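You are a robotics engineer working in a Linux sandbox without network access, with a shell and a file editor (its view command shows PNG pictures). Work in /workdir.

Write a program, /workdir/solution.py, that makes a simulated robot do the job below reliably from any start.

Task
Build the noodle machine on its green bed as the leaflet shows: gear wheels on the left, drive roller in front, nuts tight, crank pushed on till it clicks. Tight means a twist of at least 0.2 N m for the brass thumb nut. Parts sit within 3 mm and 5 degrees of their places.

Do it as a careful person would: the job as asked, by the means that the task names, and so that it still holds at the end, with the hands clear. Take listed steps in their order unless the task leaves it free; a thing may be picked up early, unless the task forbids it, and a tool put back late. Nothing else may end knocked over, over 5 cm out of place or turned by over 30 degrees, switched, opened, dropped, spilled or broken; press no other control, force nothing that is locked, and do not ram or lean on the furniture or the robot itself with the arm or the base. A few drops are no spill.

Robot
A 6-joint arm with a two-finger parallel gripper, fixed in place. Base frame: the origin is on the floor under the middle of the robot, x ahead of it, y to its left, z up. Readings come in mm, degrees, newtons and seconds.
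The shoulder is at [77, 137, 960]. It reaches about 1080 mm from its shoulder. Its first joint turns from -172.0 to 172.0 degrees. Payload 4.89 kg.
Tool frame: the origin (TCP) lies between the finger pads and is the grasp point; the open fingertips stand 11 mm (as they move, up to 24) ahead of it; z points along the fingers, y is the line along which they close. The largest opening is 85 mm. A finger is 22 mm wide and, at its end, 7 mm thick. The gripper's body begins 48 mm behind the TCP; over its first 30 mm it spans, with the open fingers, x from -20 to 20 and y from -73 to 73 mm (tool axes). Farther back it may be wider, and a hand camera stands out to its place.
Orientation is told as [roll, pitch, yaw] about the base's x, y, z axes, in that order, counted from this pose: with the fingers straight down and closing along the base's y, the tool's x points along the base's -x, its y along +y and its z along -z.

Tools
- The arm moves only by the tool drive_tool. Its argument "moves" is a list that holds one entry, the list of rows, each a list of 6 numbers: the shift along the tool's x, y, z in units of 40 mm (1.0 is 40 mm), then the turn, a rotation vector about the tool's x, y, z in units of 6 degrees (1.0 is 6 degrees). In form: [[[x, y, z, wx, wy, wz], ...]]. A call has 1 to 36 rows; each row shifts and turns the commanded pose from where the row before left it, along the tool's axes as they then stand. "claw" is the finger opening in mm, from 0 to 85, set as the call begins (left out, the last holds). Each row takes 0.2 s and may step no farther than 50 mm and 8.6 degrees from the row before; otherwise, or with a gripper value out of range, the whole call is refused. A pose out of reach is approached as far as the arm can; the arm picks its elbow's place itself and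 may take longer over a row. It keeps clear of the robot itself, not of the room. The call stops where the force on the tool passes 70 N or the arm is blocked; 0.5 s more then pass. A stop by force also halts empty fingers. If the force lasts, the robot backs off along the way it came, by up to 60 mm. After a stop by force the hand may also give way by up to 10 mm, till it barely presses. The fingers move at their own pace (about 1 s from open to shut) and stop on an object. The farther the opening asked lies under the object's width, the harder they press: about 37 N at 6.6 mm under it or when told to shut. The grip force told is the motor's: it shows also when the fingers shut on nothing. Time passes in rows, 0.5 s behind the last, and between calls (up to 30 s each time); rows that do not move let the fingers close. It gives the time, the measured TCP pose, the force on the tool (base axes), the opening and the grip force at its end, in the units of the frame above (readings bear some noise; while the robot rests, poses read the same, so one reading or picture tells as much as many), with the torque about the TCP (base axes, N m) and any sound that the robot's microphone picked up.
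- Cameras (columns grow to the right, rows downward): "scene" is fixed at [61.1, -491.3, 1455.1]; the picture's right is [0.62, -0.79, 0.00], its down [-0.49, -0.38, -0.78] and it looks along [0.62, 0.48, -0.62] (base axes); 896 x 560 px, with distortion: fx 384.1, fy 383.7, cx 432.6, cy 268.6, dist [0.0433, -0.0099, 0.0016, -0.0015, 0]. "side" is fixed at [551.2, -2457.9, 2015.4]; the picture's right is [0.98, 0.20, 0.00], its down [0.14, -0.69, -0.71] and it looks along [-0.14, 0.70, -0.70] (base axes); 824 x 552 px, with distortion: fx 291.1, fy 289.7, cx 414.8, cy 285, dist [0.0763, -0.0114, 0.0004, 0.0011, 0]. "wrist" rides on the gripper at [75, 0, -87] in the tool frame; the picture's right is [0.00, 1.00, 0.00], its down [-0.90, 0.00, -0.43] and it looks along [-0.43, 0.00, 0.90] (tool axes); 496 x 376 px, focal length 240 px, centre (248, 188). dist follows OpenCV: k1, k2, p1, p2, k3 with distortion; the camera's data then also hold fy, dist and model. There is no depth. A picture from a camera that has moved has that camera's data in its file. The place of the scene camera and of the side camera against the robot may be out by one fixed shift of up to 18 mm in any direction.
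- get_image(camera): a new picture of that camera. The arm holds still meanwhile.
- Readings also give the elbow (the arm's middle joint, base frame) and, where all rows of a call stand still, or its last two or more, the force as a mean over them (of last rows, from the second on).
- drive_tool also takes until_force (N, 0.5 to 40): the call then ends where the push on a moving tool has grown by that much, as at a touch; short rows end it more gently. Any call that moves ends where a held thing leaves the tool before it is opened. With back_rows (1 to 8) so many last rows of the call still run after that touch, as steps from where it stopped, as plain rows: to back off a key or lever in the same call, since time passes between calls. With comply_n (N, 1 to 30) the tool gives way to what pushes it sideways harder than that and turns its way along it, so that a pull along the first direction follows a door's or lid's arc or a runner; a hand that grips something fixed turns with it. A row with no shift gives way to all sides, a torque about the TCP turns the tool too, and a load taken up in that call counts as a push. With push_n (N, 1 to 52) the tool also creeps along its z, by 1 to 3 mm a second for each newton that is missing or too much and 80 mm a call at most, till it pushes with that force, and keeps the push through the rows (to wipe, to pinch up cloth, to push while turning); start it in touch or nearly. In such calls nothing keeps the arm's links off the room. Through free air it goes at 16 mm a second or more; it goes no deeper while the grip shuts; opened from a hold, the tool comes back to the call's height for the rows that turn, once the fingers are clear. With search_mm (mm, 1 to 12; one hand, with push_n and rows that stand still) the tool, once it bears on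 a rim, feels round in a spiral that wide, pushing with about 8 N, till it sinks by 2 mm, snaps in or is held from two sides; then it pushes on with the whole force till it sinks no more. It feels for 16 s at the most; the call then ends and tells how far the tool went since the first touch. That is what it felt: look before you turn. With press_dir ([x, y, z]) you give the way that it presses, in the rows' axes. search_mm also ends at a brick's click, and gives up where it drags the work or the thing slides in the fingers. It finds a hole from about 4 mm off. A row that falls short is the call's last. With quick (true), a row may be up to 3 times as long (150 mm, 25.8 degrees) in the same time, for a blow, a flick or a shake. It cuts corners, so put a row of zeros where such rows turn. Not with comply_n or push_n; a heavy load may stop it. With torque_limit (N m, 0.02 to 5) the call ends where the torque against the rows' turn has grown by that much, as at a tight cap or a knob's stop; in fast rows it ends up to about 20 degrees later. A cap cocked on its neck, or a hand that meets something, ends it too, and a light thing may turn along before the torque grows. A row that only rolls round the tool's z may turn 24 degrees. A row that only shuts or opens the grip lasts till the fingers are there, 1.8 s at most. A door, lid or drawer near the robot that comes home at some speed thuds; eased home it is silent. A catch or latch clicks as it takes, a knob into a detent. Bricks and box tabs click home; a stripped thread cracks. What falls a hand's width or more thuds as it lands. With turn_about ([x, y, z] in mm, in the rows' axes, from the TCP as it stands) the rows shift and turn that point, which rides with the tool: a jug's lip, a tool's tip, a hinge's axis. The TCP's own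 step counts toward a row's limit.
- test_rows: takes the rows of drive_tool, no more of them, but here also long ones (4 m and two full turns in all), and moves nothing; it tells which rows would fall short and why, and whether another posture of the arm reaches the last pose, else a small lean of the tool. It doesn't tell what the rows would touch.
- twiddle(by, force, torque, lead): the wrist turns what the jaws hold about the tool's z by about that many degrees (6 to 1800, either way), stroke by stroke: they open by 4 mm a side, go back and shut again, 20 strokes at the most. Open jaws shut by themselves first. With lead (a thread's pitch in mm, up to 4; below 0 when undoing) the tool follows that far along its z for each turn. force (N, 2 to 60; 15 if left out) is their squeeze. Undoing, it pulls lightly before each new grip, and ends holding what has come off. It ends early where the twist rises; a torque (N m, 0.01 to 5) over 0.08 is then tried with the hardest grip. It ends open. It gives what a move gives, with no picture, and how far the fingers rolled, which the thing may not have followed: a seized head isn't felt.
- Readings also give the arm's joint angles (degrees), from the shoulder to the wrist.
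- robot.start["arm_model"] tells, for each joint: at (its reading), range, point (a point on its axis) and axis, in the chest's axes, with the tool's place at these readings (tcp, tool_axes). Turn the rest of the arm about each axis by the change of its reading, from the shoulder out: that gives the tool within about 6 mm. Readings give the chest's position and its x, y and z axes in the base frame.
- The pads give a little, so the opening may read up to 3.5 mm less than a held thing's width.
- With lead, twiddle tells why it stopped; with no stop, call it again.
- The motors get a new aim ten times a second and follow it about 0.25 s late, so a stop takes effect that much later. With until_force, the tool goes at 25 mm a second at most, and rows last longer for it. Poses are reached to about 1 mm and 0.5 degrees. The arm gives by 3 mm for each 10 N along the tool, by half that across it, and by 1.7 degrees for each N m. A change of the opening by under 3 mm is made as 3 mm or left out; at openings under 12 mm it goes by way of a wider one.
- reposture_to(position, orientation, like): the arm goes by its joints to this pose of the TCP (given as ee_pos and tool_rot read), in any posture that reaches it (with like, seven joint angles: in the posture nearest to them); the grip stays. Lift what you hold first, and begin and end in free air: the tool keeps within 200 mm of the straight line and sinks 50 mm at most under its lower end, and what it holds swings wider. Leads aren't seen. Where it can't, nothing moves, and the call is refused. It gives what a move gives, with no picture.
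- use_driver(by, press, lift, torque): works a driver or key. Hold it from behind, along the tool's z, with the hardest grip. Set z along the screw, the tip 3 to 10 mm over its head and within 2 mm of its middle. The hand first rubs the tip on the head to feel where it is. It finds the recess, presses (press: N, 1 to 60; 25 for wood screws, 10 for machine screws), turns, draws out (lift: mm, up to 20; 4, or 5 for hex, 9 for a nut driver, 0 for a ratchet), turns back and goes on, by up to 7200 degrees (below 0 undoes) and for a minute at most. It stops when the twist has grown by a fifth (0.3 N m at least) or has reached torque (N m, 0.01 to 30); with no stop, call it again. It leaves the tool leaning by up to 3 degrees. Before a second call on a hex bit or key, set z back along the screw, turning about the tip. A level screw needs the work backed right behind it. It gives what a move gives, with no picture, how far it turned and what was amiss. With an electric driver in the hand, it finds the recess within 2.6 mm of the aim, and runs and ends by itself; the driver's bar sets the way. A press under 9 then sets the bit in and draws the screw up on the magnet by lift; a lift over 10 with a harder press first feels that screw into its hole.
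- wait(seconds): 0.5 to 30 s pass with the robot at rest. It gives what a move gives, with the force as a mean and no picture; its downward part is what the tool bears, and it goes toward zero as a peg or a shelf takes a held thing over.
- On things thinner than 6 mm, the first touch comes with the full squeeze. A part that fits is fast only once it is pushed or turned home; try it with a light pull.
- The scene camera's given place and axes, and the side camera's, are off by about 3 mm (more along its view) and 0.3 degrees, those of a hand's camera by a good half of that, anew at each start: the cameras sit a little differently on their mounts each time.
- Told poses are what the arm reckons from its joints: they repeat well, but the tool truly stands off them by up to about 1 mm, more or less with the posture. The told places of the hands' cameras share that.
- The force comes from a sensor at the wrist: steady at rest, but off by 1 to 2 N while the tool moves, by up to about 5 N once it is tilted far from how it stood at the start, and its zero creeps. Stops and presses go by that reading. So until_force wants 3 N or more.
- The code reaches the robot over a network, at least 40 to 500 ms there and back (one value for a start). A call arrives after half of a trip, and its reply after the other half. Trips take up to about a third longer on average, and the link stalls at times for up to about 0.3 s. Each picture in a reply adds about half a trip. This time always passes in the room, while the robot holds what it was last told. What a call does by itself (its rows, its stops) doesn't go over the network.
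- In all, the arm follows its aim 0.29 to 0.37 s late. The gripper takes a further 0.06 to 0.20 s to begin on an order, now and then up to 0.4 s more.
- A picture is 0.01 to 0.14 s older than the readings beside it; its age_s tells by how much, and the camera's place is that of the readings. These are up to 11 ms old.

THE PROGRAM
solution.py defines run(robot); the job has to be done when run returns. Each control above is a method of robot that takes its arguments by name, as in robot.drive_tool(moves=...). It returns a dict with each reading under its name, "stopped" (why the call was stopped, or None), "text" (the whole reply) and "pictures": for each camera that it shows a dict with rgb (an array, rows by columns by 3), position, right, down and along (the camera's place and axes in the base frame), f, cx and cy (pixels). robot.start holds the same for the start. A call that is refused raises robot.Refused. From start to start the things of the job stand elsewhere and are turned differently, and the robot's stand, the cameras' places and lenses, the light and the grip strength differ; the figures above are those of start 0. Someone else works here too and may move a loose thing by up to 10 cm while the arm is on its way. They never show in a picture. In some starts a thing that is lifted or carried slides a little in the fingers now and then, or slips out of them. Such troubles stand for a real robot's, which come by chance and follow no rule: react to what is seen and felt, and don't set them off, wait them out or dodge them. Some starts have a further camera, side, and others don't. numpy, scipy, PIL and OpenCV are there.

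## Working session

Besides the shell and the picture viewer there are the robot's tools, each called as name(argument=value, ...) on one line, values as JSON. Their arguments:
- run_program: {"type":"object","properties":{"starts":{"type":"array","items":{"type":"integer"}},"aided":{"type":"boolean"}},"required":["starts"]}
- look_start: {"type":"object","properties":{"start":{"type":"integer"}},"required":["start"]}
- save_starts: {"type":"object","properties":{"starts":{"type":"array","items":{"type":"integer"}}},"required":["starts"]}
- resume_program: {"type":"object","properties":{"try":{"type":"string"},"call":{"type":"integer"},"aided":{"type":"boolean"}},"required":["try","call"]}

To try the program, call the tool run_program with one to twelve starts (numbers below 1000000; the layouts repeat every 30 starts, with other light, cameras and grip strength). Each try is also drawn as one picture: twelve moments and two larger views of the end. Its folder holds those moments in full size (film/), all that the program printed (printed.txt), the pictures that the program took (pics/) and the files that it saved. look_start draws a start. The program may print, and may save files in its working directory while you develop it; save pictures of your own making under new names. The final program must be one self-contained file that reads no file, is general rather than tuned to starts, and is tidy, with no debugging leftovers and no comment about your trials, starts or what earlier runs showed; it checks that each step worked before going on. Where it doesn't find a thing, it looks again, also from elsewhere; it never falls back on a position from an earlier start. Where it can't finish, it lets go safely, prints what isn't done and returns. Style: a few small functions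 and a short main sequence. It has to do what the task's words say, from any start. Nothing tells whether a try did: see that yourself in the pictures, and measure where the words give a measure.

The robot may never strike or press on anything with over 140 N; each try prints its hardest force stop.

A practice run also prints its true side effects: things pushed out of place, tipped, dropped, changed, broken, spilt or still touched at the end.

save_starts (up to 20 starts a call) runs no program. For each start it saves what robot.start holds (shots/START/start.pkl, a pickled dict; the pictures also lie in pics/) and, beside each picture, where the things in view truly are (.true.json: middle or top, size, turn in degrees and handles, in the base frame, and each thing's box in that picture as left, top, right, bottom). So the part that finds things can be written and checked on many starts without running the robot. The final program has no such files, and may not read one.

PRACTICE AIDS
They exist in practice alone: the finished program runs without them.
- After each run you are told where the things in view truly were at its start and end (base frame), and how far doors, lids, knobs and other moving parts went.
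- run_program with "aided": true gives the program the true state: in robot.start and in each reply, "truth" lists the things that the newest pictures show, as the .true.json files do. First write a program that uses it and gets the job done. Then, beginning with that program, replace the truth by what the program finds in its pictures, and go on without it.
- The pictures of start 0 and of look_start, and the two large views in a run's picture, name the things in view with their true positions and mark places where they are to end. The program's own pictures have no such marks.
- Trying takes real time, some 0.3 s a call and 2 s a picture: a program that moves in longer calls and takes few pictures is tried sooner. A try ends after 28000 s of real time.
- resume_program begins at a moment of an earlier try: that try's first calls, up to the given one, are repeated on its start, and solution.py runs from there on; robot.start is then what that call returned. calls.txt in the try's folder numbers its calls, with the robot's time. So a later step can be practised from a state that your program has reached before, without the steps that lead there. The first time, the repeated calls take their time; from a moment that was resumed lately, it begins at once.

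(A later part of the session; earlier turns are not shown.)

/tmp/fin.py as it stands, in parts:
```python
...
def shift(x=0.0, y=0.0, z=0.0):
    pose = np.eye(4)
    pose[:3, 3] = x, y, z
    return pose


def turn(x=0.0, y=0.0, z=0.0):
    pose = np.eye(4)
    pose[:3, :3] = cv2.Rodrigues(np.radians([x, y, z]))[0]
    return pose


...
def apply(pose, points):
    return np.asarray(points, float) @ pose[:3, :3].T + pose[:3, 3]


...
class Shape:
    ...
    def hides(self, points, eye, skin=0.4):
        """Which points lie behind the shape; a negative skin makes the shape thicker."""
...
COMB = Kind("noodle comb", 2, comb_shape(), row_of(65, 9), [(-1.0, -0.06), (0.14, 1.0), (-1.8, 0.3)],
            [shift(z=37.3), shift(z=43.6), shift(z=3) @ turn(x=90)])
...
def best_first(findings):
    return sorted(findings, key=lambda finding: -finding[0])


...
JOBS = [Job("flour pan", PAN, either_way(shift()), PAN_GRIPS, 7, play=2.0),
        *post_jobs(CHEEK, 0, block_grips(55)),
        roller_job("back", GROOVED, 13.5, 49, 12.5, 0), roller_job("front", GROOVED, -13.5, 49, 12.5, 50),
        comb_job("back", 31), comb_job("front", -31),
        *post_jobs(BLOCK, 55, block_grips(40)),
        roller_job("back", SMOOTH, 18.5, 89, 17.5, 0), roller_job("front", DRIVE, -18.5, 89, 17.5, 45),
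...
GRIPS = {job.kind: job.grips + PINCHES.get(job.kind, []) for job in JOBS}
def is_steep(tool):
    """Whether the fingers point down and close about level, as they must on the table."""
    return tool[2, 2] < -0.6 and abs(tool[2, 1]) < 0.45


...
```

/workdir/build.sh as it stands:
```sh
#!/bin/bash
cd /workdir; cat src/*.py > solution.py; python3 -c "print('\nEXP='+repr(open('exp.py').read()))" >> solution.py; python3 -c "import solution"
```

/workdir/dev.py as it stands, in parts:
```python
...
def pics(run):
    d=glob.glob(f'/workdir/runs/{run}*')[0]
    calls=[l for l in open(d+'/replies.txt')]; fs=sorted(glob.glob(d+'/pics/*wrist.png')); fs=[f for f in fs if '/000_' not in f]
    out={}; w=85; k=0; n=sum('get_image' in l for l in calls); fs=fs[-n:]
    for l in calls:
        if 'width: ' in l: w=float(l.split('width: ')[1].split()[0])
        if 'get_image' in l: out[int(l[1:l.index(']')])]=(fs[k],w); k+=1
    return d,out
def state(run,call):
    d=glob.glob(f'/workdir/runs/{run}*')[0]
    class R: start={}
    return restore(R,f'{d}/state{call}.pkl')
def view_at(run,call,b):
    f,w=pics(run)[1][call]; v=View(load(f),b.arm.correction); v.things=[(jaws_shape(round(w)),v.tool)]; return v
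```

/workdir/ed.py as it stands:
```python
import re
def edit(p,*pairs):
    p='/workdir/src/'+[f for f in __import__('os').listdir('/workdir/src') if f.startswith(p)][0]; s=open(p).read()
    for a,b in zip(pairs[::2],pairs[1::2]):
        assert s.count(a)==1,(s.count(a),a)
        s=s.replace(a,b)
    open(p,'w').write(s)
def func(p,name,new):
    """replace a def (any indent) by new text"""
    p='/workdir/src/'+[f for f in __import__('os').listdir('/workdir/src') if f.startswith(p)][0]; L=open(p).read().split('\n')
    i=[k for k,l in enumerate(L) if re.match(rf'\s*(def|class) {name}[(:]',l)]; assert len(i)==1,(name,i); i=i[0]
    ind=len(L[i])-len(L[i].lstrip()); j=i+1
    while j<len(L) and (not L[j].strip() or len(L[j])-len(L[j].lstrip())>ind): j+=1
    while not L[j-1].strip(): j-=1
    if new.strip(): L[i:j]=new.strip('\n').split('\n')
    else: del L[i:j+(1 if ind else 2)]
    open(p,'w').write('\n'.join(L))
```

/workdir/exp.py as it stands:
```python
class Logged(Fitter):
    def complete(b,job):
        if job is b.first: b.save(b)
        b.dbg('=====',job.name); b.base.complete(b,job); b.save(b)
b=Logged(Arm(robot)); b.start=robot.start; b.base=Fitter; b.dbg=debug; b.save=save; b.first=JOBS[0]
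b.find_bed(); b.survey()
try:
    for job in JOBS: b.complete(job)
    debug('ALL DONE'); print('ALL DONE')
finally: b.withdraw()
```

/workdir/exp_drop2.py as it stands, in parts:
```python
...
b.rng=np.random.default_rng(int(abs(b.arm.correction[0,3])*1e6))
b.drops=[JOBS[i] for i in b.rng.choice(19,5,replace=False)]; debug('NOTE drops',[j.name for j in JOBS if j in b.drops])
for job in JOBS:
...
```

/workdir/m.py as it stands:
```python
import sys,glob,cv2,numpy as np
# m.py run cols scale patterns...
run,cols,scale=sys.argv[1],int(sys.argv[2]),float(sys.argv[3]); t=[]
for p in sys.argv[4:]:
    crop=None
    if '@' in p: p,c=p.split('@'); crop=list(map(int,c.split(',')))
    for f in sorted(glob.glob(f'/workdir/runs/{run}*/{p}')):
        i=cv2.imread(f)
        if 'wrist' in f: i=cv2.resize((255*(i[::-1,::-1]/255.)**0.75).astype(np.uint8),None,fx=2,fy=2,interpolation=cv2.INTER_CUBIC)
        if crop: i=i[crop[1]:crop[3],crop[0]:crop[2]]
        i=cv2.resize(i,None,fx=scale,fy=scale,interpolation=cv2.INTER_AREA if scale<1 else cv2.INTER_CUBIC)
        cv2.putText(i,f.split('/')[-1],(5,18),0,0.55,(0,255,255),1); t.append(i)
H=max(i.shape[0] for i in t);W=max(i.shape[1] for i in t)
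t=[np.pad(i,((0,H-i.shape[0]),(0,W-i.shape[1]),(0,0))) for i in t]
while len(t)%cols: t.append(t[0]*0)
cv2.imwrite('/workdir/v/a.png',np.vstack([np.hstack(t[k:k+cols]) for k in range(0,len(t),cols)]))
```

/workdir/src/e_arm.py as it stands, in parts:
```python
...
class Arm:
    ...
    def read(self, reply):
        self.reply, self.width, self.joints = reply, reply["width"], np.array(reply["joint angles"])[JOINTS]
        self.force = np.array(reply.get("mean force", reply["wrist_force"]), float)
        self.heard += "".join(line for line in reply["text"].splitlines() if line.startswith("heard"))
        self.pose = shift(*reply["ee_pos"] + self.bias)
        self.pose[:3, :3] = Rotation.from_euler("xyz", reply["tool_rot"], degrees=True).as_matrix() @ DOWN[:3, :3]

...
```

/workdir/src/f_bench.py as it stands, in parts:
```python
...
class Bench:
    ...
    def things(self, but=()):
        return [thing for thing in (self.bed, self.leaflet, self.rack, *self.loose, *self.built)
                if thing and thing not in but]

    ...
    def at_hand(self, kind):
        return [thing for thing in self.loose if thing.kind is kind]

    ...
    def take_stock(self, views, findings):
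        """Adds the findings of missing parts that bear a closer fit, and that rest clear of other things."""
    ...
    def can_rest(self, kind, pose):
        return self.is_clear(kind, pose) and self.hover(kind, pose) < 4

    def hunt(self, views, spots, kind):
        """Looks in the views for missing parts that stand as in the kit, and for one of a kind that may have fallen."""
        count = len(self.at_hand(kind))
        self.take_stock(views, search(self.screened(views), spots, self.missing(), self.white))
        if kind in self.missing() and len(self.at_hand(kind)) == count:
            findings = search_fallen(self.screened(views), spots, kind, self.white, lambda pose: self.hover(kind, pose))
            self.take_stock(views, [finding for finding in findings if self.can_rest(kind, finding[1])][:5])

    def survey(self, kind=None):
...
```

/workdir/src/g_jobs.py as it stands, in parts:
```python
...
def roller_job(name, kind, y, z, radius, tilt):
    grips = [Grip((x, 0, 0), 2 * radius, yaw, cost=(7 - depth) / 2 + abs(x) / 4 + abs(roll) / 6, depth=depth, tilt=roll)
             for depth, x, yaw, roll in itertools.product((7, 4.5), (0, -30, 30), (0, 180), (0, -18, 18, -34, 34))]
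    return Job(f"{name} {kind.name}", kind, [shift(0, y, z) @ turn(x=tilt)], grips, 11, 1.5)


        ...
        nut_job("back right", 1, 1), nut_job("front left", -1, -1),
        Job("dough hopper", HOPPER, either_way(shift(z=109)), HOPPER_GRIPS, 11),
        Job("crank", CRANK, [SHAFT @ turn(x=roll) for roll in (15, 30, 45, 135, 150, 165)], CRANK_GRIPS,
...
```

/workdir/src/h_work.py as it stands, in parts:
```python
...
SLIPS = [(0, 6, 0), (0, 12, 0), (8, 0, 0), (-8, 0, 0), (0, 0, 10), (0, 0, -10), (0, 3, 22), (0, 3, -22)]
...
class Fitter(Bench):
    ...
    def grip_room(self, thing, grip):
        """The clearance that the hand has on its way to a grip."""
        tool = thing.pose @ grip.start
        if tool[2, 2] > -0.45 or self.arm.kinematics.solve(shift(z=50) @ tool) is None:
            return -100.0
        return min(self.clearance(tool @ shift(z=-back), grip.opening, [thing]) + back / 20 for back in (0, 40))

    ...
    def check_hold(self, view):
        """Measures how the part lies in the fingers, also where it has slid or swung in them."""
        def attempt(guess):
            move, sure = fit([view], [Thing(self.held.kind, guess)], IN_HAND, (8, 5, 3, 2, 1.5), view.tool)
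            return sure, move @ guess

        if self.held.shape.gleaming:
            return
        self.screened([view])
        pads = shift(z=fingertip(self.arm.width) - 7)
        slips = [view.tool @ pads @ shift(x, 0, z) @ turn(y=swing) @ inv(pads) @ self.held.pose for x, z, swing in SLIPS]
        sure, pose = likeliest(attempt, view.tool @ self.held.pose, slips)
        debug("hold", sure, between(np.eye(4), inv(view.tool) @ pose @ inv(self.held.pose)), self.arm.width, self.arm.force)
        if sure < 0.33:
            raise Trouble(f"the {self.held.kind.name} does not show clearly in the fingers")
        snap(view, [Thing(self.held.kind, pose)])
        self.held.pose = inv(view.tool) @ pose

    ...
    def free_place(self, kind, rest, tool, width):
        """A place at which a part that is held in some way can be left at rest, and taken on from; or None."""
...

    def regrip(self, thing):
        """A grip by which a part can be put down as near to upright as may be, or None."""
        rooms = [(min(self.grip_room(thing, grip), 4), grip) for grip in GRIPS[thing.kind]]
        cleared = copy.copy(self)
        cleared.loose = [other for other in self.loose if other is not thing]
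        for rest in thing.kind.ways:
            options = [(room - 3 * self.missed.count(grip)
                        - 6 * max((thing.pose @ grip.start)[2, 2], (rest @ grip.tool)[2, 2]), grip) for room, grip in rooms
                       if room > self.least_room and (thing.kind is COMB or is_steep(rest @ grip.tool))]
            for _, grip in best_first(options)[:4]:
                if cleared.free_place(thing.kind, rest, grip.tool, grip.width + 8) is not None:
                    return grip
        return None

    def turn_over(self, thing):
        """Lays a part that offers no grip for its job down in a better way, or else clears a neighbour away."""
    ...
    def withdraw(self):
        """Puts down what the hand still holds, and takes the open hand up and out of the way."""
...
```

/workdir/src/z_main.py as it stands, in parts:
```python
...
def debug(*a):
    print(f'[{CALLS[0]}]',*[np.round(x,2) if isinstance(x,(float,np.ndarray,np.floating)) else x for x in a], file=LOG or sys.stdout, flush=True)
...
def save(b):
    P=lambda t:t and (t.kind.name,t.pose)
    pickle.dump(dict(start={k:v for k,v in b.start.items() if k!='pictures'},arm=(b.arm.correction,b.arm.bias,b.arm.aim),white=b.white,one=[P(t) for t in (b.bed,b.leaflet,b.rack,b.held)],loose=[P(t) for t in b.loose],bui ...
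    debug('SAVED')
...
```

```bash
cd /workdir && cat > e5.py <<'E'
from ed import *
edit('f_','''    def hunt(self, views, spots, kind):''','''    def is_double(self, views, kind, pose):
        """Whether a finding only shows a known part of its kind once more, at another depth."""
        spots, eyes = apply(pose, kind.spots), [view.pose[:3, 3] for view in views]
        return any(np.mean([thing.shape.hides(apply(inv(thing.pose), 2 * spots - eye), apply(inv(thing.pose), eye), -1)
                            for eye in eyes]) > 0.5 for thing in self.things() if thing.kind is kind)

    def hunt(self, views, spots, kind):''',
'''            self.take_stock(views, [finding for finding in findings if self.can_rest(kind, finding[1])][:5])
''','''            likely = (finding for finding in findings
                      if self.can_rest(kind, finding[1]) and not self.is_double(views, kind, finding[1]))
            self.take_stock(views, list(itertools.islice(likely, 5)))
''')
edit('g_','grips, 11, 1.5)','grips, 11, 1.5, play=4.0)','HOPPER_GRIPS, 11)','HOPPER_GRIPS, 11, play=4.0)')
edit('h_','''        slips = [view.tool @ pads @ shift(x, 0, z) @ turn(y=swing) @ inv(pads) @ self.held.pose for x, z, swing in SLIPS]
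''','''        slips = [view.tool @ pads @ shift(x, 0, z) @ turn(y=swing) @ inv(pads) @ self.held.pose
                 for x, z, swing in SLIPS]
''')
func('h_','regrip','''
    def regrip(self, thing):
        """A grip by which a part can be put down as near to upright as may be, or None."""
        rooms = [(self.grip_room(thing, grip), grip) for grip in GRIPS[thing.kind]]
        merits = [(min(room, 4) - 3 * self.missed.count(grip), grip) for room, grip in rooms if room > self.least_room]
        cleared = copy.copy(self)
        cleared.loose = [other for other in self.loose if other is not thing]
        for rest in thing.kind.ways:
            options = [(merit - 6 * max((thing.pose @ grip.start)[2, 2], (rest @ grip.tool)[2, 2]), grip)
                       for merit, grip in merits if thing.kind is COMB or is_steep(rest @ grip.tool)]
            for _, grip in best_first(options)[:4]:
                if cleared.free_place(thing.kind, rest, grip.tool, grip.width + 8) is not None:
                    return grip
        return None
''')
E
python3 e5.py && ./build.sh && cat > d40.py <<'E'
from dev import *
import dev
r='028_start69'; b=state(r,123); d,P=pics(r); print([k for k in P if 131<k<153])
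b.loose.remove(b.at_hand(COMB)[0]); b.spots=[1]
for ks,p in (((137,139,141),(717,-25,750)),):
    views=[view_at(r,k,b) for k in ks]; b.hunt(views,[np.array(p,float)]*3,COMB); print([t.pose[:3,3] for t in b.at_hand(COMB)])
E
python3 d40.py
```

```text
[133, 135, 137, 139, 141, 143, 145, 148, 150, 152]
[123] found noodle comb 0.06 [735.27 136.97 777.52] 32.28 [ 0. -0.  1.]
[123] found noodle comb 0.46 [ 722.21 -121.03  815.38] 43.68 [-0.21 -0.06  0.98]
[123] found noodle comb 0.44 [ 721.61 -121.56  815.62] 43.67 [-0.21 -0.06  0.98]
[123] found noodle comb 0.43 [ 716.68 -125.53  825.47] 43.1 [-0.36 -0.06  0.93]
[123] found noodle comb 0.41 [ 722.05 -122.47  819.86] -135.35 [0.   0.82 0.57]
[123] found noodle comb 0.39 [ 722.35 -120.2   822.33] 43.01 [-0.39 -0.06  0.92]
[]
```

```bash
cd /workdir && python3 - <<'E'
from ed import *
edit('f_','apply(inv(thing.pose), eye), -1)','apply(inv(thing.pose), eye), -5)')
E
python3 d40.py; sed -i 's/b.rng.choice(19,5,replace=False)/b.rng.choice(19,6,replace=False)/' exp_drop2.py && python3 - <<'E'
s=open('/workdir/exp_drop2.py').read()
s=s.replace("""for job in JOBS:
    debug('=====',job.name); b.complete(job); save(b)
debug('ALL DONE'); print('ALL DONE')""","""try:
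    for job in JOBS:
        debug('=====',job.name); b.complete(job); save(b)
    debug('ALL DONE'); print('ALL DONE')
except Trouble as t: debug('GAVE UP',t); print('GAVE UP',job.name,t)
b.withdraw()""")
open('/workdir/exp_drop2.py','w').write(s)
E
cp exp_drop2.py exp.py && ./build.sh; cat rs.py
```

```text
[133, 135, 137, 139, 141, 143, 145, 148, 150, 152]
[123] found noodle comb 0.06 [735.27 136.97 777.52] 32.28 [ 0. -0.  1.]
[]
import sys,glob,re
for d in sorted(glob.glob(f'/workdir/runs/{sys.argv[1]}_*')):
    print('##',d[-12:]); log=open(d+'/log.txt',errors='ignore').read()
    for sec in log.split('=====')[1:]:
        if 'DROPPED' in sec or 'TROUBLE' in sec:
            m=re.search(r'\[(\d+)\] DROPPED.*?\[(.*?)\] \S+ ?(.*)',sec)
            T=[re.sub(r'^(the|a) [a-z ]*?(is|does|has|did)',r'\2',t.split(' [')[0][len(sec.split('\n')[0]):])[:22] for t in re.findall(r'TROUBLE(.*)',sec)]
            T=[t.strip() for t in T[bool(m):]]; U=[f'{t}x{T.count(t)}' for t in dict.fromkeys(T)]
            print('  OK  ' if 'SAVED' in sec else '  FAIL',sec.split('\n')[0],m and (m.group(1),m.group(3)),'turns',sec.count('put down'),U)
```

run_program(starts=[73,74,75,76,77,78,79,80])

```text
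start 73: the program ran to its end; ended at 1631 s after 476 calls; force stops 0; side effects: none; picture: runs/029_start73/film.png
truly, at the start (base frame, mm): flour pan middle [626.0, 319.0, 751.0], turned 159.0 degrees; side cheek middle [333.0, 292.0, 768.0], turned -50.0 degrees; bearing block middle [397.0, 118.0, 760.0], turned -53.0 degrees; top bar middle [308.0, 67.0, 752.0], turned -71.0 degrees; side cheek middle [592.0, 181.0, 768.0], turned -173.0 degrees; bearing block middle [629.0, 123.0, 760.0], turned -175.0 degrees; top bar middle [544.0, 72.0, 752.0], turned -1.0 degrees; noodle comb middle [413.0, 550.0, 773.0], turned -95.0 degrees; noodle comb middle [445.0, 547.0, 773.0], turned -95.0 degrees; grooved roller middle [484.0, 548.0, 780.0], turned -5.0 degrees; grooved roller middle [529.0, 544.0, 780.0], turned -5.0 degrees; long drive roller middle [578.0, 531.0, 780.0], turned -5.0 degrees; short smooth roller middle [631.0, 535.0, 780.0], turned -5.0 degrees; dough hopper middle [785.0, 543.0, 760.0], turned 178.0 degrees; brass thumb nut middle [371.0, 28.0, 748.0], turned 111.0 degrees; brass thumb nut middle [389.0, -22.0, 748.0], turned -90.0 degrees
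truly, at the end (base frame, mm): flour pan middle [465.0, 321.0, 765.0], turned -90.0 degrees; side cheek middle [464.0, 254.0, 782.0], turned 0.0 degrees; bearing block middle [466.0, 254.0, 829.0], turned 0.0 degrees; top bar middle [308.0, 67.0, 752.0], turned -71.0 degrees; side cheek middle [464.0, 387.0, 782.0], turned 180.0 degrees; bearing block middle [465.0, 386.0, 829.0], turned -180.0 degrees; top bar middle [544.0, 72.0, 752.0], turned -1.0 degrees; noodle comb middle [496.0, 320.0, 793.0], turned -90.0 degrees; noodle comb middle [433.0, 321.0, 793.0], turned 90.0 degrees; grooved roller middle [478.0, 325.0, 803.0], turned 0.0 degrees; grooved roller middle [451.0, 324.0, 803.0], turned -180.0 degrees; long drive roller middle [579.0, 538.0, 780.0], turned 175.0 degrees; short smooth roller middle [534.0, 447.0, 758.0], turned -96.0 degrees; dough hopper middle [785.0, 543.0, 760.0], turned 178.0 degrees; brass thumb nut middle [371.0, 28.0, 748.0], turned 111.0 degrees; brass thumb nut middle [389.0, -22.0, 748.0], turned -90.0 degrees
GAVE UP back short smooth roller there is no free grip on the short smooth roller
real 2487

start 74: the program ran to its end; ended at 2661 s after 879 calls; force stops 0; side effects: none; picture: runs/029_start74/film.png
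truly, at the start (base frame, mm): flour pan middle [721.0, -173.0, 751.0], turned -48.0 degrees; side cheek middle [555.0, -277.0, 768.0], turned -37.0 degrees; bearing block middle [430.0, -201.0, 760.0], turned -42.0 degrees; top bar middle [287.0, -169.0, 752.0], turned -156.0 degrees; side cheek middle [444.0, -18.0, 768.0], turned -119.0 degrees; bearing block middle [647.0, -261.0, 760.0], turned 120.0 degrees; top bar middle [526.0, -360.0, 752.0], turned -42.0 degrees; noodle comb middle [670.0, 129.0, 773.0], turned -124.0 degrees; noodle comb middle [696.0, 111.0, 773.0], turned -124.0 degrees; grooved roller middle [731.0, 92.0, 780.0], turned -34.0 degrees; grooved roller middle [769.0, 67.0, 780.0], turned -34.0 degrees; long drive roller middle [805.0, 32.0, 780.0], turned -34.0 degrees; short smooth roller middle [854.0, 9.0, 780.0], turned -34.0 degrees; dough hopper middle [937.0, -100.0, 760.0], turned -50.0 degrees; brass thumb nut middle [447.0, -283.0, 748.0], turned -137.0 degrees; brass thumb nut middle [362.0, -224.0, 748.0], turned -151.0 degrees
truly, at the end (base frame, mm): flour pan middle [590.0, -67.0, 765.0], turned 45.0 degrees; side cheek middle [543.0, -113.0, 781.0], turned 135.0 degrees; bearing block middle [543.0, -114.0, 829.0], turned 135.0 degrees; top bar middle [637.0, -20.0, 861.0], turned 135.0 degrees; side cheek middle [636.0, -20.0, 781.0], turned 135.0 degrees; bearing block middle [637.0, -20.0, 829.0], turned 135.0 degrees; top bar middle [544.0, -114.0, 861.0], turned -45.0 degrees; noodle comb middle [612.0, -88.0, 793.0], turned -135.0 degrees; noodle comb middle [569.0, -44.0, 793.0], turned -135.0 degrees; grooved roller middle [602.0, -73.0, 803.0], turned -45.0 degrees; grooved roller middle [583.0, -54.0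, 803.0], turned -45.0 degrees; long drive roller middle [575.0, -56.0, 843.0], turned -45.0 degrees; short smooth roller middle [606.0, -76.0, 843.0], turned -45.0 degrees; dough hopper middle [937.0, -100.0, 760.0], turned -50.0 degrees; brass thumb nut middle [294.0, -156.0, 752.0], turned 180.0 degrees; brass thumb nut middle [511.0, -81.0, 871.0], turned 137.0 degrees
GAVE UP front left thumb nut the brass thumb nut is not where it was
real 3625

start 75: the program ran to its end; ended at 766 s after 198 calls; force stops 0; side effects: none; picture: runs/029_start75/film.png
truly, at the start (base frame, mm): flour pan middle [695.0, -341.0, 751.0], turned -42.0 degrees; side cheek middle [271.0, -290.0, 768.0], turned -128.0 degrees; bearing block middle [418.0, -335.0, 760.0], turned 62.0 degrees; top bar middle [352.0, -402.0, 752.0], turned -45.0 degrees; side cheek middle [545.0, -424.0, 768.0], turned -45.0 degrees; bearing block middle [508.0, -517.0, 760.0], turned 1.0 degrees; top bar middle [384.0, -203.0, 752.0], turned -113.0 degrees; noodle comb middle [697.0, -66.0, 773.0], turned -130.0 degrees; noodle comb middle [722.0, -86.0, 773.0], turned -130.0 degrees; grooved roller middle [755.0, -108.0, 780.0], turned -40.0 degrees; grooved roller middle [789.0, -137.0, 780.0], turned -40.0 degrees; long drive roller middle [822.0, -176.0, 780.0], turned -40.0 degrees; short smooth roller middle [868.0, -204.0, 780.0], turned -40.0 degrees; dough hopper middle [968.0, -329.0, 760.0], turned -139.0 degrees; brass thumb nut middle [239.0, -394.0, 748.0], turned -170.0 degrees; brass thumb nut middle [447.0, -405.0, 748.0], turned -57.0 degrees
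truly, at the end (base frame, mm): flour pan middle [553.0, -246.0, 765.0], turned 45.0 degrees; side cheek middle [508.0, -291.0, 782.0], turned -45.0 degrees; bearing block middle [418.0, -335.0, 760.0], turned 62.0 degrees; top bar middle [352.0, -402.0, 752.0], turned -45.0 degrees; side cheek middle [602.0, -197.0, 782.0], turned -45.0 degrees; bearing block middle [508.0, -517.0, 760.0], turned 1.0 degrees; top bar middle [384.0, -203.0, 752.0], turned -113.0 degrees; noodle comb middle [697.0, -66.0, 773.0], turned -130.0 degrees; noodle comb middle [722.0, -86.0, 773.0], turned -130.0 degrees; grooved roller middle [553.0, -213.0, 803.0], turned -82.0 degrees; grooved roller middle [568.0, -250.0, 803.0], turned -45.0 degrees; long drive roller middle [821.0, -176.0, 780.0], turned -40.0 degrees; short smooth roller middle [867.0, -204.0, 780.0], turned -40.0 degrees; dough hopper middle [968.0, -329.0, 760.0], turned -139.0 degrees; brass thumb nut middle [239.0, -394.0, 748.0], turned -170.0 degrees; brass thumb nut middle [447.0, -405.0, 748.0], turned -57.0 degrees
GAVE UP front grooved roller there is no free grip on the grooved roller
real 1264

start 76: the program ran to its end; ended at 1271 s after 368 calls; force stops 0; side effects: nm cheek0 on the floor; picture: runs/029_start76/film.png
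truly, at the start (base frame, mm): flour pan middle [713.0, -264.0, 751.0], turned -57.0 degrees; side cheek middle [492.0, -17.0, 768.0], turned -167.0 degrees; bearing block middle [348.0, -228.0, 760.0], turned -42.0 degrees; top bar middle [349.0, -337.0, 752.0], turned -46.0 degrees; side cheek middle [550.0, -316.0, 768.0], turned 159.0 degrees; bearing block middle [519.0, -420.0, 760.0], turned -33.0 degrees; top bar middle [468.0, -437.0, 752.0], turned -45.0 degrees; noodle comb middle [629.0, 79.0, 773.0], turned -134.0 degrees; noodle comb middle [652.0, 57.0, 773.0], turned -134.0 degrees; grooved roller middle [684.0, 33.0, 780.0], turned -44.0 degrees; grooved roller middle [716.0, 2.0, 780.0], turned -44.0 degrees; long drive roller middle [747.0, -39.0, 780.0], turned -44.0 degrees; short smooth roller middle [791.0, -69.0, 780.0], turned -44.0 degrees; dough hopper middle [951.0, -185.0, 760.0], turned 87.0 degrees; brass thumb nut middle [268.0, -347.0, 748.0], turned -148.0 degrees; brass thumb nut middle [314.0, -374.0, 748.0], turned -138.0 degrees
truly, at the end (base frame, mm): flour pan middle [556.0, -173.0, 765.0], turned 45.0 degrees; side cheek middle [430.0, 123.0, 10.0], turned 127.0 degrees; bearing block middle [348.0, -228.0, 760.0], turned -42.0 degrees; top bar middle [349.0, -337.0, 752.0], turned -46.0 degrees; side cheek middle [603.0, -127.0, 782.0], turned 135.0 degrees; bearing block middle [519.0, -420.0, 760.0], turned -33.0 degrees; top bar middle [468.0, -437.0, 752.0], turned -45.0 degrees; noodle comb middle [629.0, 79.0, 773.0], turned -134.0 degrees; noodle comb middle [652.0, 57.0, 773.0], turned -134.0 degrees; grooved roller middle [684.0, 33.0, 780.0], turned -44.0 degrees; grooved roller middle [716.0, 2.0, 780.0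], turned -44.0 degrees; long drive roller middle [747.0, -39.0, 780.0], turned -44.0 degrees; short smooth roller middle [791.0, -69.0, 780.0], turned -44.0 degrees; dough hopper middle [951.0, -185.0, 760.0], turned 87.0 degrees; brass thumb nut middle [268.0, -347.0, 748.0], turned -148.0 degrees; brass thumb nut middle [314.0, -374.0, 748.0], turned -138.0 degrees
GAVE UP right side cheek the side cheek is not where it was
real 1935

start 77: the program ran to its end; ended at 1914 s after 746 calls; force stops 0; side effects: none; picture: runs/029_start77/film.png
truly, at the start (base frame, mm): flour pan middle [736.0, -224.0, 751.0], turned -49.0 degrees; side cheek middle [474.0, -214.0, 768.0], turned -50.0 degrees; bearing block middle [412.0, -296.0, 760.0], turned 87.0 degrees; top bar middle [502.0, -30.0, 752.0], turned 90.0 degrees; side cheek middle [598.0, -328.0, 768.0], turned -38.0 degrees; bearing block middle [545.0, -366.0, 760.0], turned -29.0 degrees; top bar middle [333.0, -205.0, 752.0], turned 54.0 degrees; noodle comb middle [733.0, 86.0, 773.0], turned -133.0 degrees; noodle comb middle [757.0, 64.0, 773.0], turned -133.0 degrees; grooved roller middle [789.0, 41.0, 780.0], turned -43.0 degrees; grooved roller middle [822.0, 11.0, 780.0], turned -43.0 degrees; long drive roller middle [853.0, -29.0, 780.0], turned -43.0 degrees; short smooth roller middle [898.0, -59.0, 780.0], turned -43.0 degrees; dough hopper middle [988.0, -148.0, 760.0], turned 3.0 degrees; brass thumb nut middle [313.0, -318.0, 748.0], turned -125.0 degrees; brass thumb nut middle [278.0, -277.0, 748.0], turned -133.0 degrees
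truly, at the end (base frame, mm): flour pan middle [589.0, -140.0, 765.0], turned 44.0 degrees; side cheek middle [544.0, -185.0, 782.0], turned -46.0 degrees; bearing block middle [412.0, -296.0, 760.0], turned 87.0 degrees; top bar middle [502.0, -30.0, 752.0], turned 90.0 degrees; side cheek middle [638.0, -91.0, 782.0], turned -45.0 degrees; bearing block middle [545.0, -366.0, 760.0], turned -29.0 degrees; top bar middle [333.0, -205.0, 752.0], turned 54.0 degrees; noodle comb middle [730.0, 88.0, 773.0], turned -133.0 degrees; noodle comb middle [754.0, 67.0, 773.0], turned -133.0 degrees; grooved roller middle [606.0, -135.0, 794.0], turned 173.0 degrees; grooved roller middle [787.0, 44.0, 780.0], turned -43.0 degrees; long drive roller middle [850.0, -27.0, 780.0], turned -43.0 degrees; short smooth roller middle [895.0, -57.0, 780.0], turned -43.0 degrees; dough hopper middle [988.0, -148.0, 760.0], turned 3.0 degrees; brass thumb nut middle [313.0, -318.0, 748.0], turned -125.0 degrees; brass thumb nut middle [278.0, -277.0, 748.0], turned -133.0 degrees
GAVE UP back grooved roller the grooved roller does not go in
real 3521

start 78: the program ran to its end; ended at 981 s after 300 calls; force stops 0; side effects: none; picture: runs/029_start78/film.png
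truly, at the start (base frame, mm): flour pan middle [729.0, -297.0, 751.0], turned -45.0 degrees; side cheek middle [295.0, -312.0, 768.0], turned -137.0 degrees; bearing block middle [431.0, -268.0, 760.0], turned -47.0 degrees; top bar middle [417.0, -392.0, 752.0], turned -50.0 degrees; side cheek middle [537.0, -373.0, 768.0], turned -163.0 degrees; bearing block middle [609.0, -485.0, 760.0], turned 55.0 degrees; top bar middle [520.0, -92.0, 752.0], turned 40.0 degrees; noodle comb middle [680.0, 58.0, 773.0], turned -141.0 degrees; noodle comb middle [700.0, 33.0, 773.0], turned -141.0 degrees; grooved roller middle [728.0, 6.0, 780.0], turned -51.0 degrees; grooved roller middle [757.0, -29.0, 780.0], turned -51.0 degrees; long drive roller middle [782.0, -73.0, 780.0], turned -51.0 degrees; short smooth roller middle [821.0, -109.0, 780.0], turned -51.0 degrees; dough hopper middle [914.0, -209.0, 760.0], turned 19.0 degrees; brass thumb nut middle [369.0, -305.0, 748.0], turned -132.0 degrees; brass thumb nut middle [354.0, -421.0, 748.0], turned -26.0 degrees
truly, at the end (base frame, mm): flour pan middle [591.0, -208.0, 765.0], turned 45.0 degrees; side cheek middle [543.0, -255.0, 782.0], turned -45.0 degrees; bearing block middle [431.0, -268.0, 760.0], turned -47.0 degrees; top bar middle [417.0, -392.0, 752.0], turned -50.0 degrees; side cheek middle [636.0, -162.0, 782.0], turned 135.0 degrees; bearing block middle [609.0, -485.0, 760.0], turned 55.0 degrees; top bar middle [728.0, -297.0, 752.0], turned 0.0 degrees; noodle comb middle [612.0, -230.0, 793.0], turned -135.0 degrees; noodle comb middle [667.0, -117.0, 743.0], turned 133.0 degrees; grooved roller middle [583.0, -195.0, 803.0], turned -45.0 degrees; grooved roller middle [603.0, -215.0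, 803.0], turned -45.0 degrees; long drive roller middle [782.0, -74.0, 780.0], turned -51.0 degrees; short smooth roller middle [821.0, -109.0, 780.0], turned -51.0 degrees; dough hopper middle [914.0, -209.0, 760.0], turned 19.0 degrees; brass thumb nut middle [369.0, -305.0, 748.0], turned -132.0 degrees; brass thumb nut middle [354.0, -421.0, 748.0], turned -26.0 degrees
GAVE UP front noodle comb there is no free grip on the noodle comb
real 1599

start 79: the program ran to its end; ended at 7829 s after 921 calls; force stops 0; side effects: nm drive was dropped, not set down; nm block0 was dropped, not set down; nm cheek0 was dropped, not set down; picture: runs/029_start79/film.png
truly, at the start (base frame, mm): flour pan middle [634.0, 176.0, 751.0], turned 172.0 degrees; side cheek middle [364.0, 117.0, 768.0], turned 156.0 degrees; bearing block middle [401.0, 33.0, 760.0], turned 1.0 degrees; top bar middle [400.0, -17.0, 752.0], turned 3.0 degrees; side cheek middle [579.0, 29.0, 768.0], turned -13.0 degrees; bearing block middle [673.0, 23.0, 760.0], turned -88.0 degrees; top bar middle [577.0, -30.0, 752.0], turned 4.0 degrees; noodle comb middle [403.0, 494.0, 773.0], turned -117.0 degrees; noodle comb middle [432.0, 479.0, 773.0], turned -117.0 degrees; grooved roller middle [469.0, 466.0, 780.0], turned -27.0 degrees; grooved roller middle [509.0, 445.0, 780.0], turned -27.0 degrees; long drive roller middle [549.0, 415.0, 780.0], turned -27.0 degrees; short smooth roller middle [600.0, 399.0, 780.0], turned -27.0 degrees; dough hopper middle [799.0, 443.0, 760.0], turned -161.0 degrees; brass thumb nut middle [301.0, -5.0, 748.0], turned -98.0 degrees; brass thumb nut middle [424.0, -115.0, 748.0], turned -101.0 degrees
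truly, at the end (base frame, mm): flour pan middle [465.0, 220.0, 765.0], turned -90.0 degrees; side cheek middle [464.0, 153.0, 781.0], turned 0.0 degrees; bearing block middle [465.0, 153.0, 829.0], turned 0.0 degrees; top bar middle [465.0, 154.0, 861.0], turned 0.0 degrees; side cheek middle [465.0, 286.0, 781.0], turned 0.0 degrees; bearing block middle [465.0, 286.0, 829.0], turned -1.0 degrees; top bar middle [465.0, 287.0, 861.0], turned 0.0 degrees; noodle comb middle [496.0, 221.0, 793.0], turned -90.0 degrees; noodle comb middle [434.0, 221.0, 793.0], turned -90.0 degrees; grooved roller middle [478.0, 223.0, 803.0], turned 0.0 degrees; grooved roller middle [452.0, 225.0, 803.0], turned 0.0 degrees; long drive roller middle [447.0, 217.0, 843.0], turned 0.0 degrees; short smooth roller middle [483.0, 225.0, 843.0], turned 0.0 degrees; dough hopper middle [799.0, 443.0, 760.0], turned -161.0 degrees; brass thumb nut middle [301.0, -5.0, 748.0], turned -98.0 degrees; brass thumb nut middle [421.0, -120.0, 748.0], turned -118.0 degrees
GAVE UP back left thumb nut the back left thumb nut does not screw down
real 17632

start 80: the program ran to its end; ended at 2551 s after 701 calls; force stops 0; side effects: none; picture: runs/029_start80/film.png
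truly, at the start (base frame, mm): flour pan middle [708.0, -188.0, 751.0], turned -41.0 degrees; side cheek middle [429.0, -169.0, 768.0], turned -73.0 degrees; bearing block middle [323.0, -119.0, 760.0], turned -150.0 degrees; top bar middle [461.0, 16.0, 752.0], turned -137.0 degrees; side cheek middle [624.0, -268.0, 768.0], turned -51.0 degrees; bearing block middle [554.0, -306.0, 760.0], turned -23.0 degrees; top bar middle [430.0, -272.0, 752.0], turned -51.0 degrees; noodle comb middle [671.0, 165.0, 773.0], turned -129.0 degrees; noodle comb middle [696.0, 145.0, 773.0], turned -129.0 degrees; grooved roller middle [729.0, 123.0, 780.0], turned -39.0 degrees; grooved roller middle [764.0, 95.0, 780.0], turned -39.0 degrees; long drive roller middle [797.0, 57.0, 780.0], turned -39.0 degrees; short smooth roller middle [844.0, 30.0, 780.0], turned -39.0 degrees; dough hopper middle [993.0, -45.0, 760.0], turned 120.0 degrees; brass thumb nut middle [351.0, -197.0, 748.0], turned -171.0 degrees; brass thumb nut middle [348.0, -282.0, 748.0], turned 2.0 degrees
truly, at the end (base frame, mm): flour pan middle [590.0, -67.0, 765.0], turned 45.0 degrees; side cheek middle [638.0, -21.0, 781.0], turned -46.0 degrees; bearing block middle [637.0, -21.0, 829.0], turned 135.0 degrees; top bar middle [544.0, -115.0, 861.0], turned 135.0 degrees; side cheek middle [543.0, -114.0, 781.0], turned 135.0 degrees; bearing block middle [544.0, -115.0, 829.0], turned 135.0 degrees; top bar middle [637.0, -21.0, 861.0], turned -45.0 degrees; noodle comb middle [612.0, -89.0, 793.0], turned -136.0 degrees; noodle comb middle [569.0, -45.0, 793.0], turned -135.0 degrees; grooved roller middle [603.0, -74.0, 803.0], turned -46.0 degrees; grooved roller middle [584.0, -55.0,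 803.0], turned 134.0 degrees; long drive roller middle [575.0, -57.0, 843.0], turned 135.0 degrees; short smooth roller middle [607.0, -78.0, 843.0], turned -45.0 degrees; dough hopper middle [591.0, -67.0, 883.0], turned -135.0 degrees; brass thumb nut middle [576.0, -146.0, 871.0], turned 119.0 degrees; brass thumb nut middle [670.0, -53.0, 871.0], turned -65.0 degrees
ALL DONE
real 3493
```

```bash
cd /workdir && python3 rs.py 029 | cut -c1-200
```

```text
## /029_start73
  OK    front grooved roller ('102', '') turns 0 []
  OK    front noodle comb ('155', 'on bed') turns 1 []
  FAIL  back short smooth roller ('250', 'on bed') turns 0 ['there is no free gripx7', 'a short smooth rollerx4']
## /029_start74
  OK    flour pan ('34', '') turns 0 []
  OK    right side cheek ('80', 'on bed') turns 3 []
  OK    back noodle comb ('209', 'on bed') turns 2 ['there is no free gripx1', 'the noodle comb has sx1']
  OK    left bearing block ('316', 'on bed') turns 0 []
  OK    front right thumb nut ('524', '') turns 0 []
  OK    back right thumb nut ('602', '') turns 1 ['a part has slipped oux1', 'the brass thumb nut dx1']
  FAIL  front left thumb nut None turns 0 ['the fingers did not cx8', 'there is no free gripx2', 'the brass thumb nut ix2']
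## /029_start75
  OK    back grooved roller ('83', 'on bed') turns 0 []
  FAIL  front grooved roller None turns 0 ['the fingers did not cx1', 'there is no free gripx11']
## /029_start76
  OK    left side cheek ('50', 'on bed') turns 0 ['the fingers did not cx1']
  FAIL  right side cheek None turns 0 ['the fingers did not cx2', 'a side cheek is not tx1', 'the side cheek is notx9']
## /029_start77
  FAIL  back grooved roller ('81', 'on bed') turns 11 ['the grooved roller dox11']
## /029_start78
  OK    back grooved roller ('85', 'on bed') turns 0 []
  OK    front grooved roller None turns 0 ['a grooved roller is nx1']
  FAIL  front noodle comb ('213', 'on bed') turns 1 ['there is no free gripx10']
## /029_start79
  OK    left side cheek ('50', 'on bed') turns 0 []
  OK    left bearing block ('209', 'on bed') turns 0 []
  OK    right bearing block ('353', 'on bed') turns 6 []
  OK    front long drive roller ('444', '') turns 1 ['the long drive rollerx1']
  FAIL  back left thumb nut ('527', '') turns 0 ['the back left thumb nx11']
## /029_start80
  OK    left side cheek ('50', 'on bed') turns 0 []
  OK    right side cheek None turns 2 ['a part has slipped oux1']
  OK    front grooved roller ('174', '') turns 0 []
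  OK    right bearing block ('259', '') turns 1 []
  OK    back short smooth roller ('309', 'on bed') turns 0 []
  OK    back left thumb nut ('392', '') turns 0 []
  OK    front left thumb nut None turns 5 ['the brass thumb nut ix2', 'the brass thumb nut dx5', 'a part has slipped oux1']
```

```bash
cd /workdir && sed -n '/===== back left thumb/,$p' runs/029_start79/log.txt | grep -v "  see\|machine\|rack \|travel" | cut -c1-170 | head -32; ls runs/029_start79 | grep "^s5[2-6]" | tr '\n' ' '
```

```text
[517] ===== back left thumb nut
[517] choose 0.0 0.0 25 [-0.    0.   25.96] [ 0.  0. -1.]
[519] choose 0.0 0.0 25 [-0.    0.   25.96] [ 0.  0. -1.]
[522] gripped 25.5 [ 0.01  0.16 -0.13] [-0.62 -0.31 -0.13 -0.   -0.4  -0.4 ]
[524] hold 0.86 [ 0.39 -0.04 -0.24  0.11  0.62 -0.  ] 25.5 [ 0.06  0.43 -0.98]
[527] DROPPED back left thumb nut [504.47  61.96 841.55] 0.0 
[527] TROUBLE back left thumb nut a part has slipped out of the fingers [505.5  62.1 867.4] 0.0
[533] found brass thumb nut 0.62 [462.42   1.37 739.82] 0.0 [ 0. -0.  1.]
[533] choose 0.0 0.0 25 [-0.    0.   25.96] [ 0.  0. -1.]
[535] choose 0.0 0.0 25 [-0.    0.   25.96] [ 0.  0. -1.]
[538] gripped 25.5 [0.18 0.24 0.82] [-0.14 -0.24 -0.27  0.1   0.2   0.1 ]
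[540] hold 0.61 [ 0.2   0.03  5.09  0.06 -0.55  0.  ] 25.5 [-0.1   0.13 -0.11]
[542] hold 0.63 [ 0.23  0.01 -0.25  0.04 -0.13  0.  ] 25.5 [0.33 0.35 0.34]
[544] fall 8.0 [-0.5  -0.54 -0.34 -0.18  0.32  0.1 ]
[545] lowered 0.04 [-0.02  0.69  0.38] False
[549] inspect back left thumb nut 0.66 1.39 [-4.12  0.6   7.88  0.08  0.18  0.  ]
[551] inspect back left thumb nut 0.54 0.71 [-0.48  0.76  6.07 -0.22 -0.36 -0.  ]
[554] twiddle ['chest axes: [[1.0, 0.0, 0.0], [0.0, 1.0, 0.0], [0.0, 0.0, 1.0]]', 'fingers rolled: 900.0', 'strokes: 7']
[555] nut 0.42 0.37
[559] twiddle ['chest axes: [[1.0, 0.0, 0.0], [0.0, 1.0, 0.0], [0.0, 0.0, 1.0]]', 'fingers rolled: 900.0', 'strokes: 7']
[560] nut 0 0.37
[563] twiddle ['chest axes: [[1.0, 0.0, 0.0], [0.0, 1.0, 0.0], [0.0, 0.0, 1.0]]', 'fingers rolled: 900.0', 'strokes: 7']
[564] nut 1.01 0.41
[566] twiddle ['chest axes: [[1.0, 0.0, 0.0], [0.0, 1.0, 0.0], [0.0, 0.0, 1.0]]', 'fingers rolled: 900.0', 'strokes: 7']
[567] nut 0.5 0.32
[570] twiddle ['chest axes: [[1.0, 0.0, 0.0], [0.0, 1.0, 0.0], [0.0, 0.0, 1.0]]', 'fingers rolled: 900.0', 'strokes: 7']
[571] nut 1.09 0.35
[575] twiddle ['chest axes: [[1.0, 0.0, 0.0], [0.0, 1.0, 0.0], [0.0, 0.0, 1.0]]', 'fingers rolled: 900.0', 'strokes: 7']
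[576] nut 0.76 0.39
[579] twiddle ['chest axes: [[1.0, 0.0, 0.0], [0.0, 1.0, 0.0], [0.0, 0.0, 1.0]]', 'fingers rolled: 900.0', 'strokes: 7']
[580] nut 0.22 0.39
[583] twiddle ['chest axes: [[1.0, 0.0, 0.0], [0.0, 1.0, 0.0], [0.0, 0.0, 1.0]]', 'fingers rolled: 900.0', 'strokes: 7']
s524_180.jpg s533_181.jpg s533_182.jpg s533_183.jpg s533_184.jpg s535_185.jpg s540_186.jpg s542_187.jpg s542_188.jpg s549_189.jpg s549_190.jpg s551_191.jpg s551_192.jpg 
```

```bash
cd /workdir && sed -n '/===== front left thumb/,$p' runs/029_start74/log.txt | grep -v "  see\|machine\|rack \|travel" | cut -c1-130 | head -14; echo; sed -n '/===== left side/,$p' runs/029_start76/log.txt | grep -v "  see\|machine\|rack \|travel" | cut -c1-130 | head -16
```

```text
[663] ===== front left thumb nut
[663] choose 0.0 0.0 25 [-0.    0.   25.96] [ 0.  0. -1.]
[665] turn over brass thumb nut [ 284.52 -165.14  740.05] [ 0. -0.  1.] 25
[670] gripped 18.9 [0.32 2.25 4.58] [-0.03 -1.01 -3.37 -0.1  -0.2  -0.1 ]
[672] TROUBLE front left thumb nut the fingers did not close on the brass thumb nut [ 284.11 -166.28  813.88] 34.7
[678] found brass thumb nut 0.38 [ 293.52 -158.02  739.9 ] 0.0 [-0.  0.  1.]
[678] found brass thumb nut 0.47 [ 287.93 -157.8   743.9 ] 0.07 [-0.5  -0.01  0.86]
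[678] found brass thumb nut 0.4 [ 284.85 -157.28  756.04] 94.12 [-0. -0. -1.]
[678] found brass thumb nut 0.38 [ 293.52 -158.02  739.9 ] 0.0 [-0.  0.  1.]
[678] found brass thumb nut 0.43 [ 289.29 -160.99  761.25] 31.21 [ 0.44 -0.03 -0.9 ]
[678] found brass thumb nut 0.42 [ 297.57 -157.5   740.02] -0.01 [0.35 0.04 0.94]
[692] found brass thumb nut 0.41 [889.82 -49.73 740.08] 0.0 [0. 0. 1.]
[692] found brass thumb nut 0.43 [ 289.34 -155.87  740.  ] 0.0 [ 0. -0.  1.]
[692] found brass thumb nut 0.45 [ 293.37 -159.62  752.5 ] 93.81 [-0.  1.  0.]

[40] ===== left side cheek
[40] choose 0.0 0.0 20 [-0.   0.  56.7] [ 0.  0. -1.]
[42] choose 0.0 0.0 20 [-0.   0.  56.7] [ 0.  0. -1.]
[45] gripped 19.9 [-0.82  0.28  1.04] [-0.18 -0.24  0.31  0.   -0.3  -0.08]
[47] hold 0.84 [ 0.16 -0.12  0.11 -0.27  0.43 -0.03] 19.9 [-1.12  0.43 -2.38]
[50] DROPPED left side cheek [557.77 -82.79 890.32] 0.0 on bed
[50] TROUBLE left side cheek a part has slipped out of the fingers [558.24 -83.13 946.81] 0.0
[52] inspect left side cheek 0.08 0.25 [ 0.31  0.38  0.05 -0.18  0.52  0.85]
[54] inspect left side cheek 0.08 0.51 [ 0.37  0.65  1.34 -0.21  0.36  0.65]
[60] found side cheek 0.39 [565.59 126.23 794.26] -134.99 [-0.01  0.1  -1.  ]
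[60] found side cheek 0.4 [568.41 129.08 794.19] 45.0 [ 0.01 -0.1  -1.  ]
[60] found side cheek 0.39 [551.08 111.67 794.14] -134.93 [-0.01  0.1  -1.  ]
[60] found side cheek 0.39 [518.98  79.28 794.2 ] 45.35 [-0.  -0.1 -1. ]
[60] found side cheek 0.39 [512.17  72.5  794.05] 45.31 [-0.  -0.1 -1. ]
[74] found side cheek 0.6 [555.42 122.88 740.02] 45.08 [-0.  0.  1.]
[74] choose 0.0 0.0 20 [-0.   0.  56.7] [ 0.  0. -1.]
```

```bash
cd /workdir && python3 m.py 029_start79 3 1 "s535_*.jpg@300,130,700,430" "s540_*.jpg@300,130,700,430" "s551_192.jpg@300,230,700,530" && cp v/a.png v/b.png; ls runs/029_start74 | grep "^s66[0-9]\|^s67"; ls runs/029_start76 | grep "^s07\|^s06"; python3 m.py 029_start74 3 1 "s665_*.jpg@300,130,700,430" "s667_*.jpg@300,130,700,430" && cp v/a.png v/c.png;  python3 m.py 029_start76 3 0.403 "s074_*.jpg" "s076_*.jpg"; python3 -c "
import cv2,numpy as np
I=[cv2.imread(f'v/{n}.png')[:303] for n in 'bca']; cv2.imwrite('v/a.png',np.vstack([np.pad(i,((0,0),(0,1200-i.shape[1]),(0,0))) for i in I]))"
```

```text
s665_218.jpg
s667_219.jpg
s678_220.jpg
s678_221.jpg
s678_222.jpg
s060_011.jpg
s060_012.jpg
s060_013.jpg
s074_014.jpg
s076_015.jpg
```

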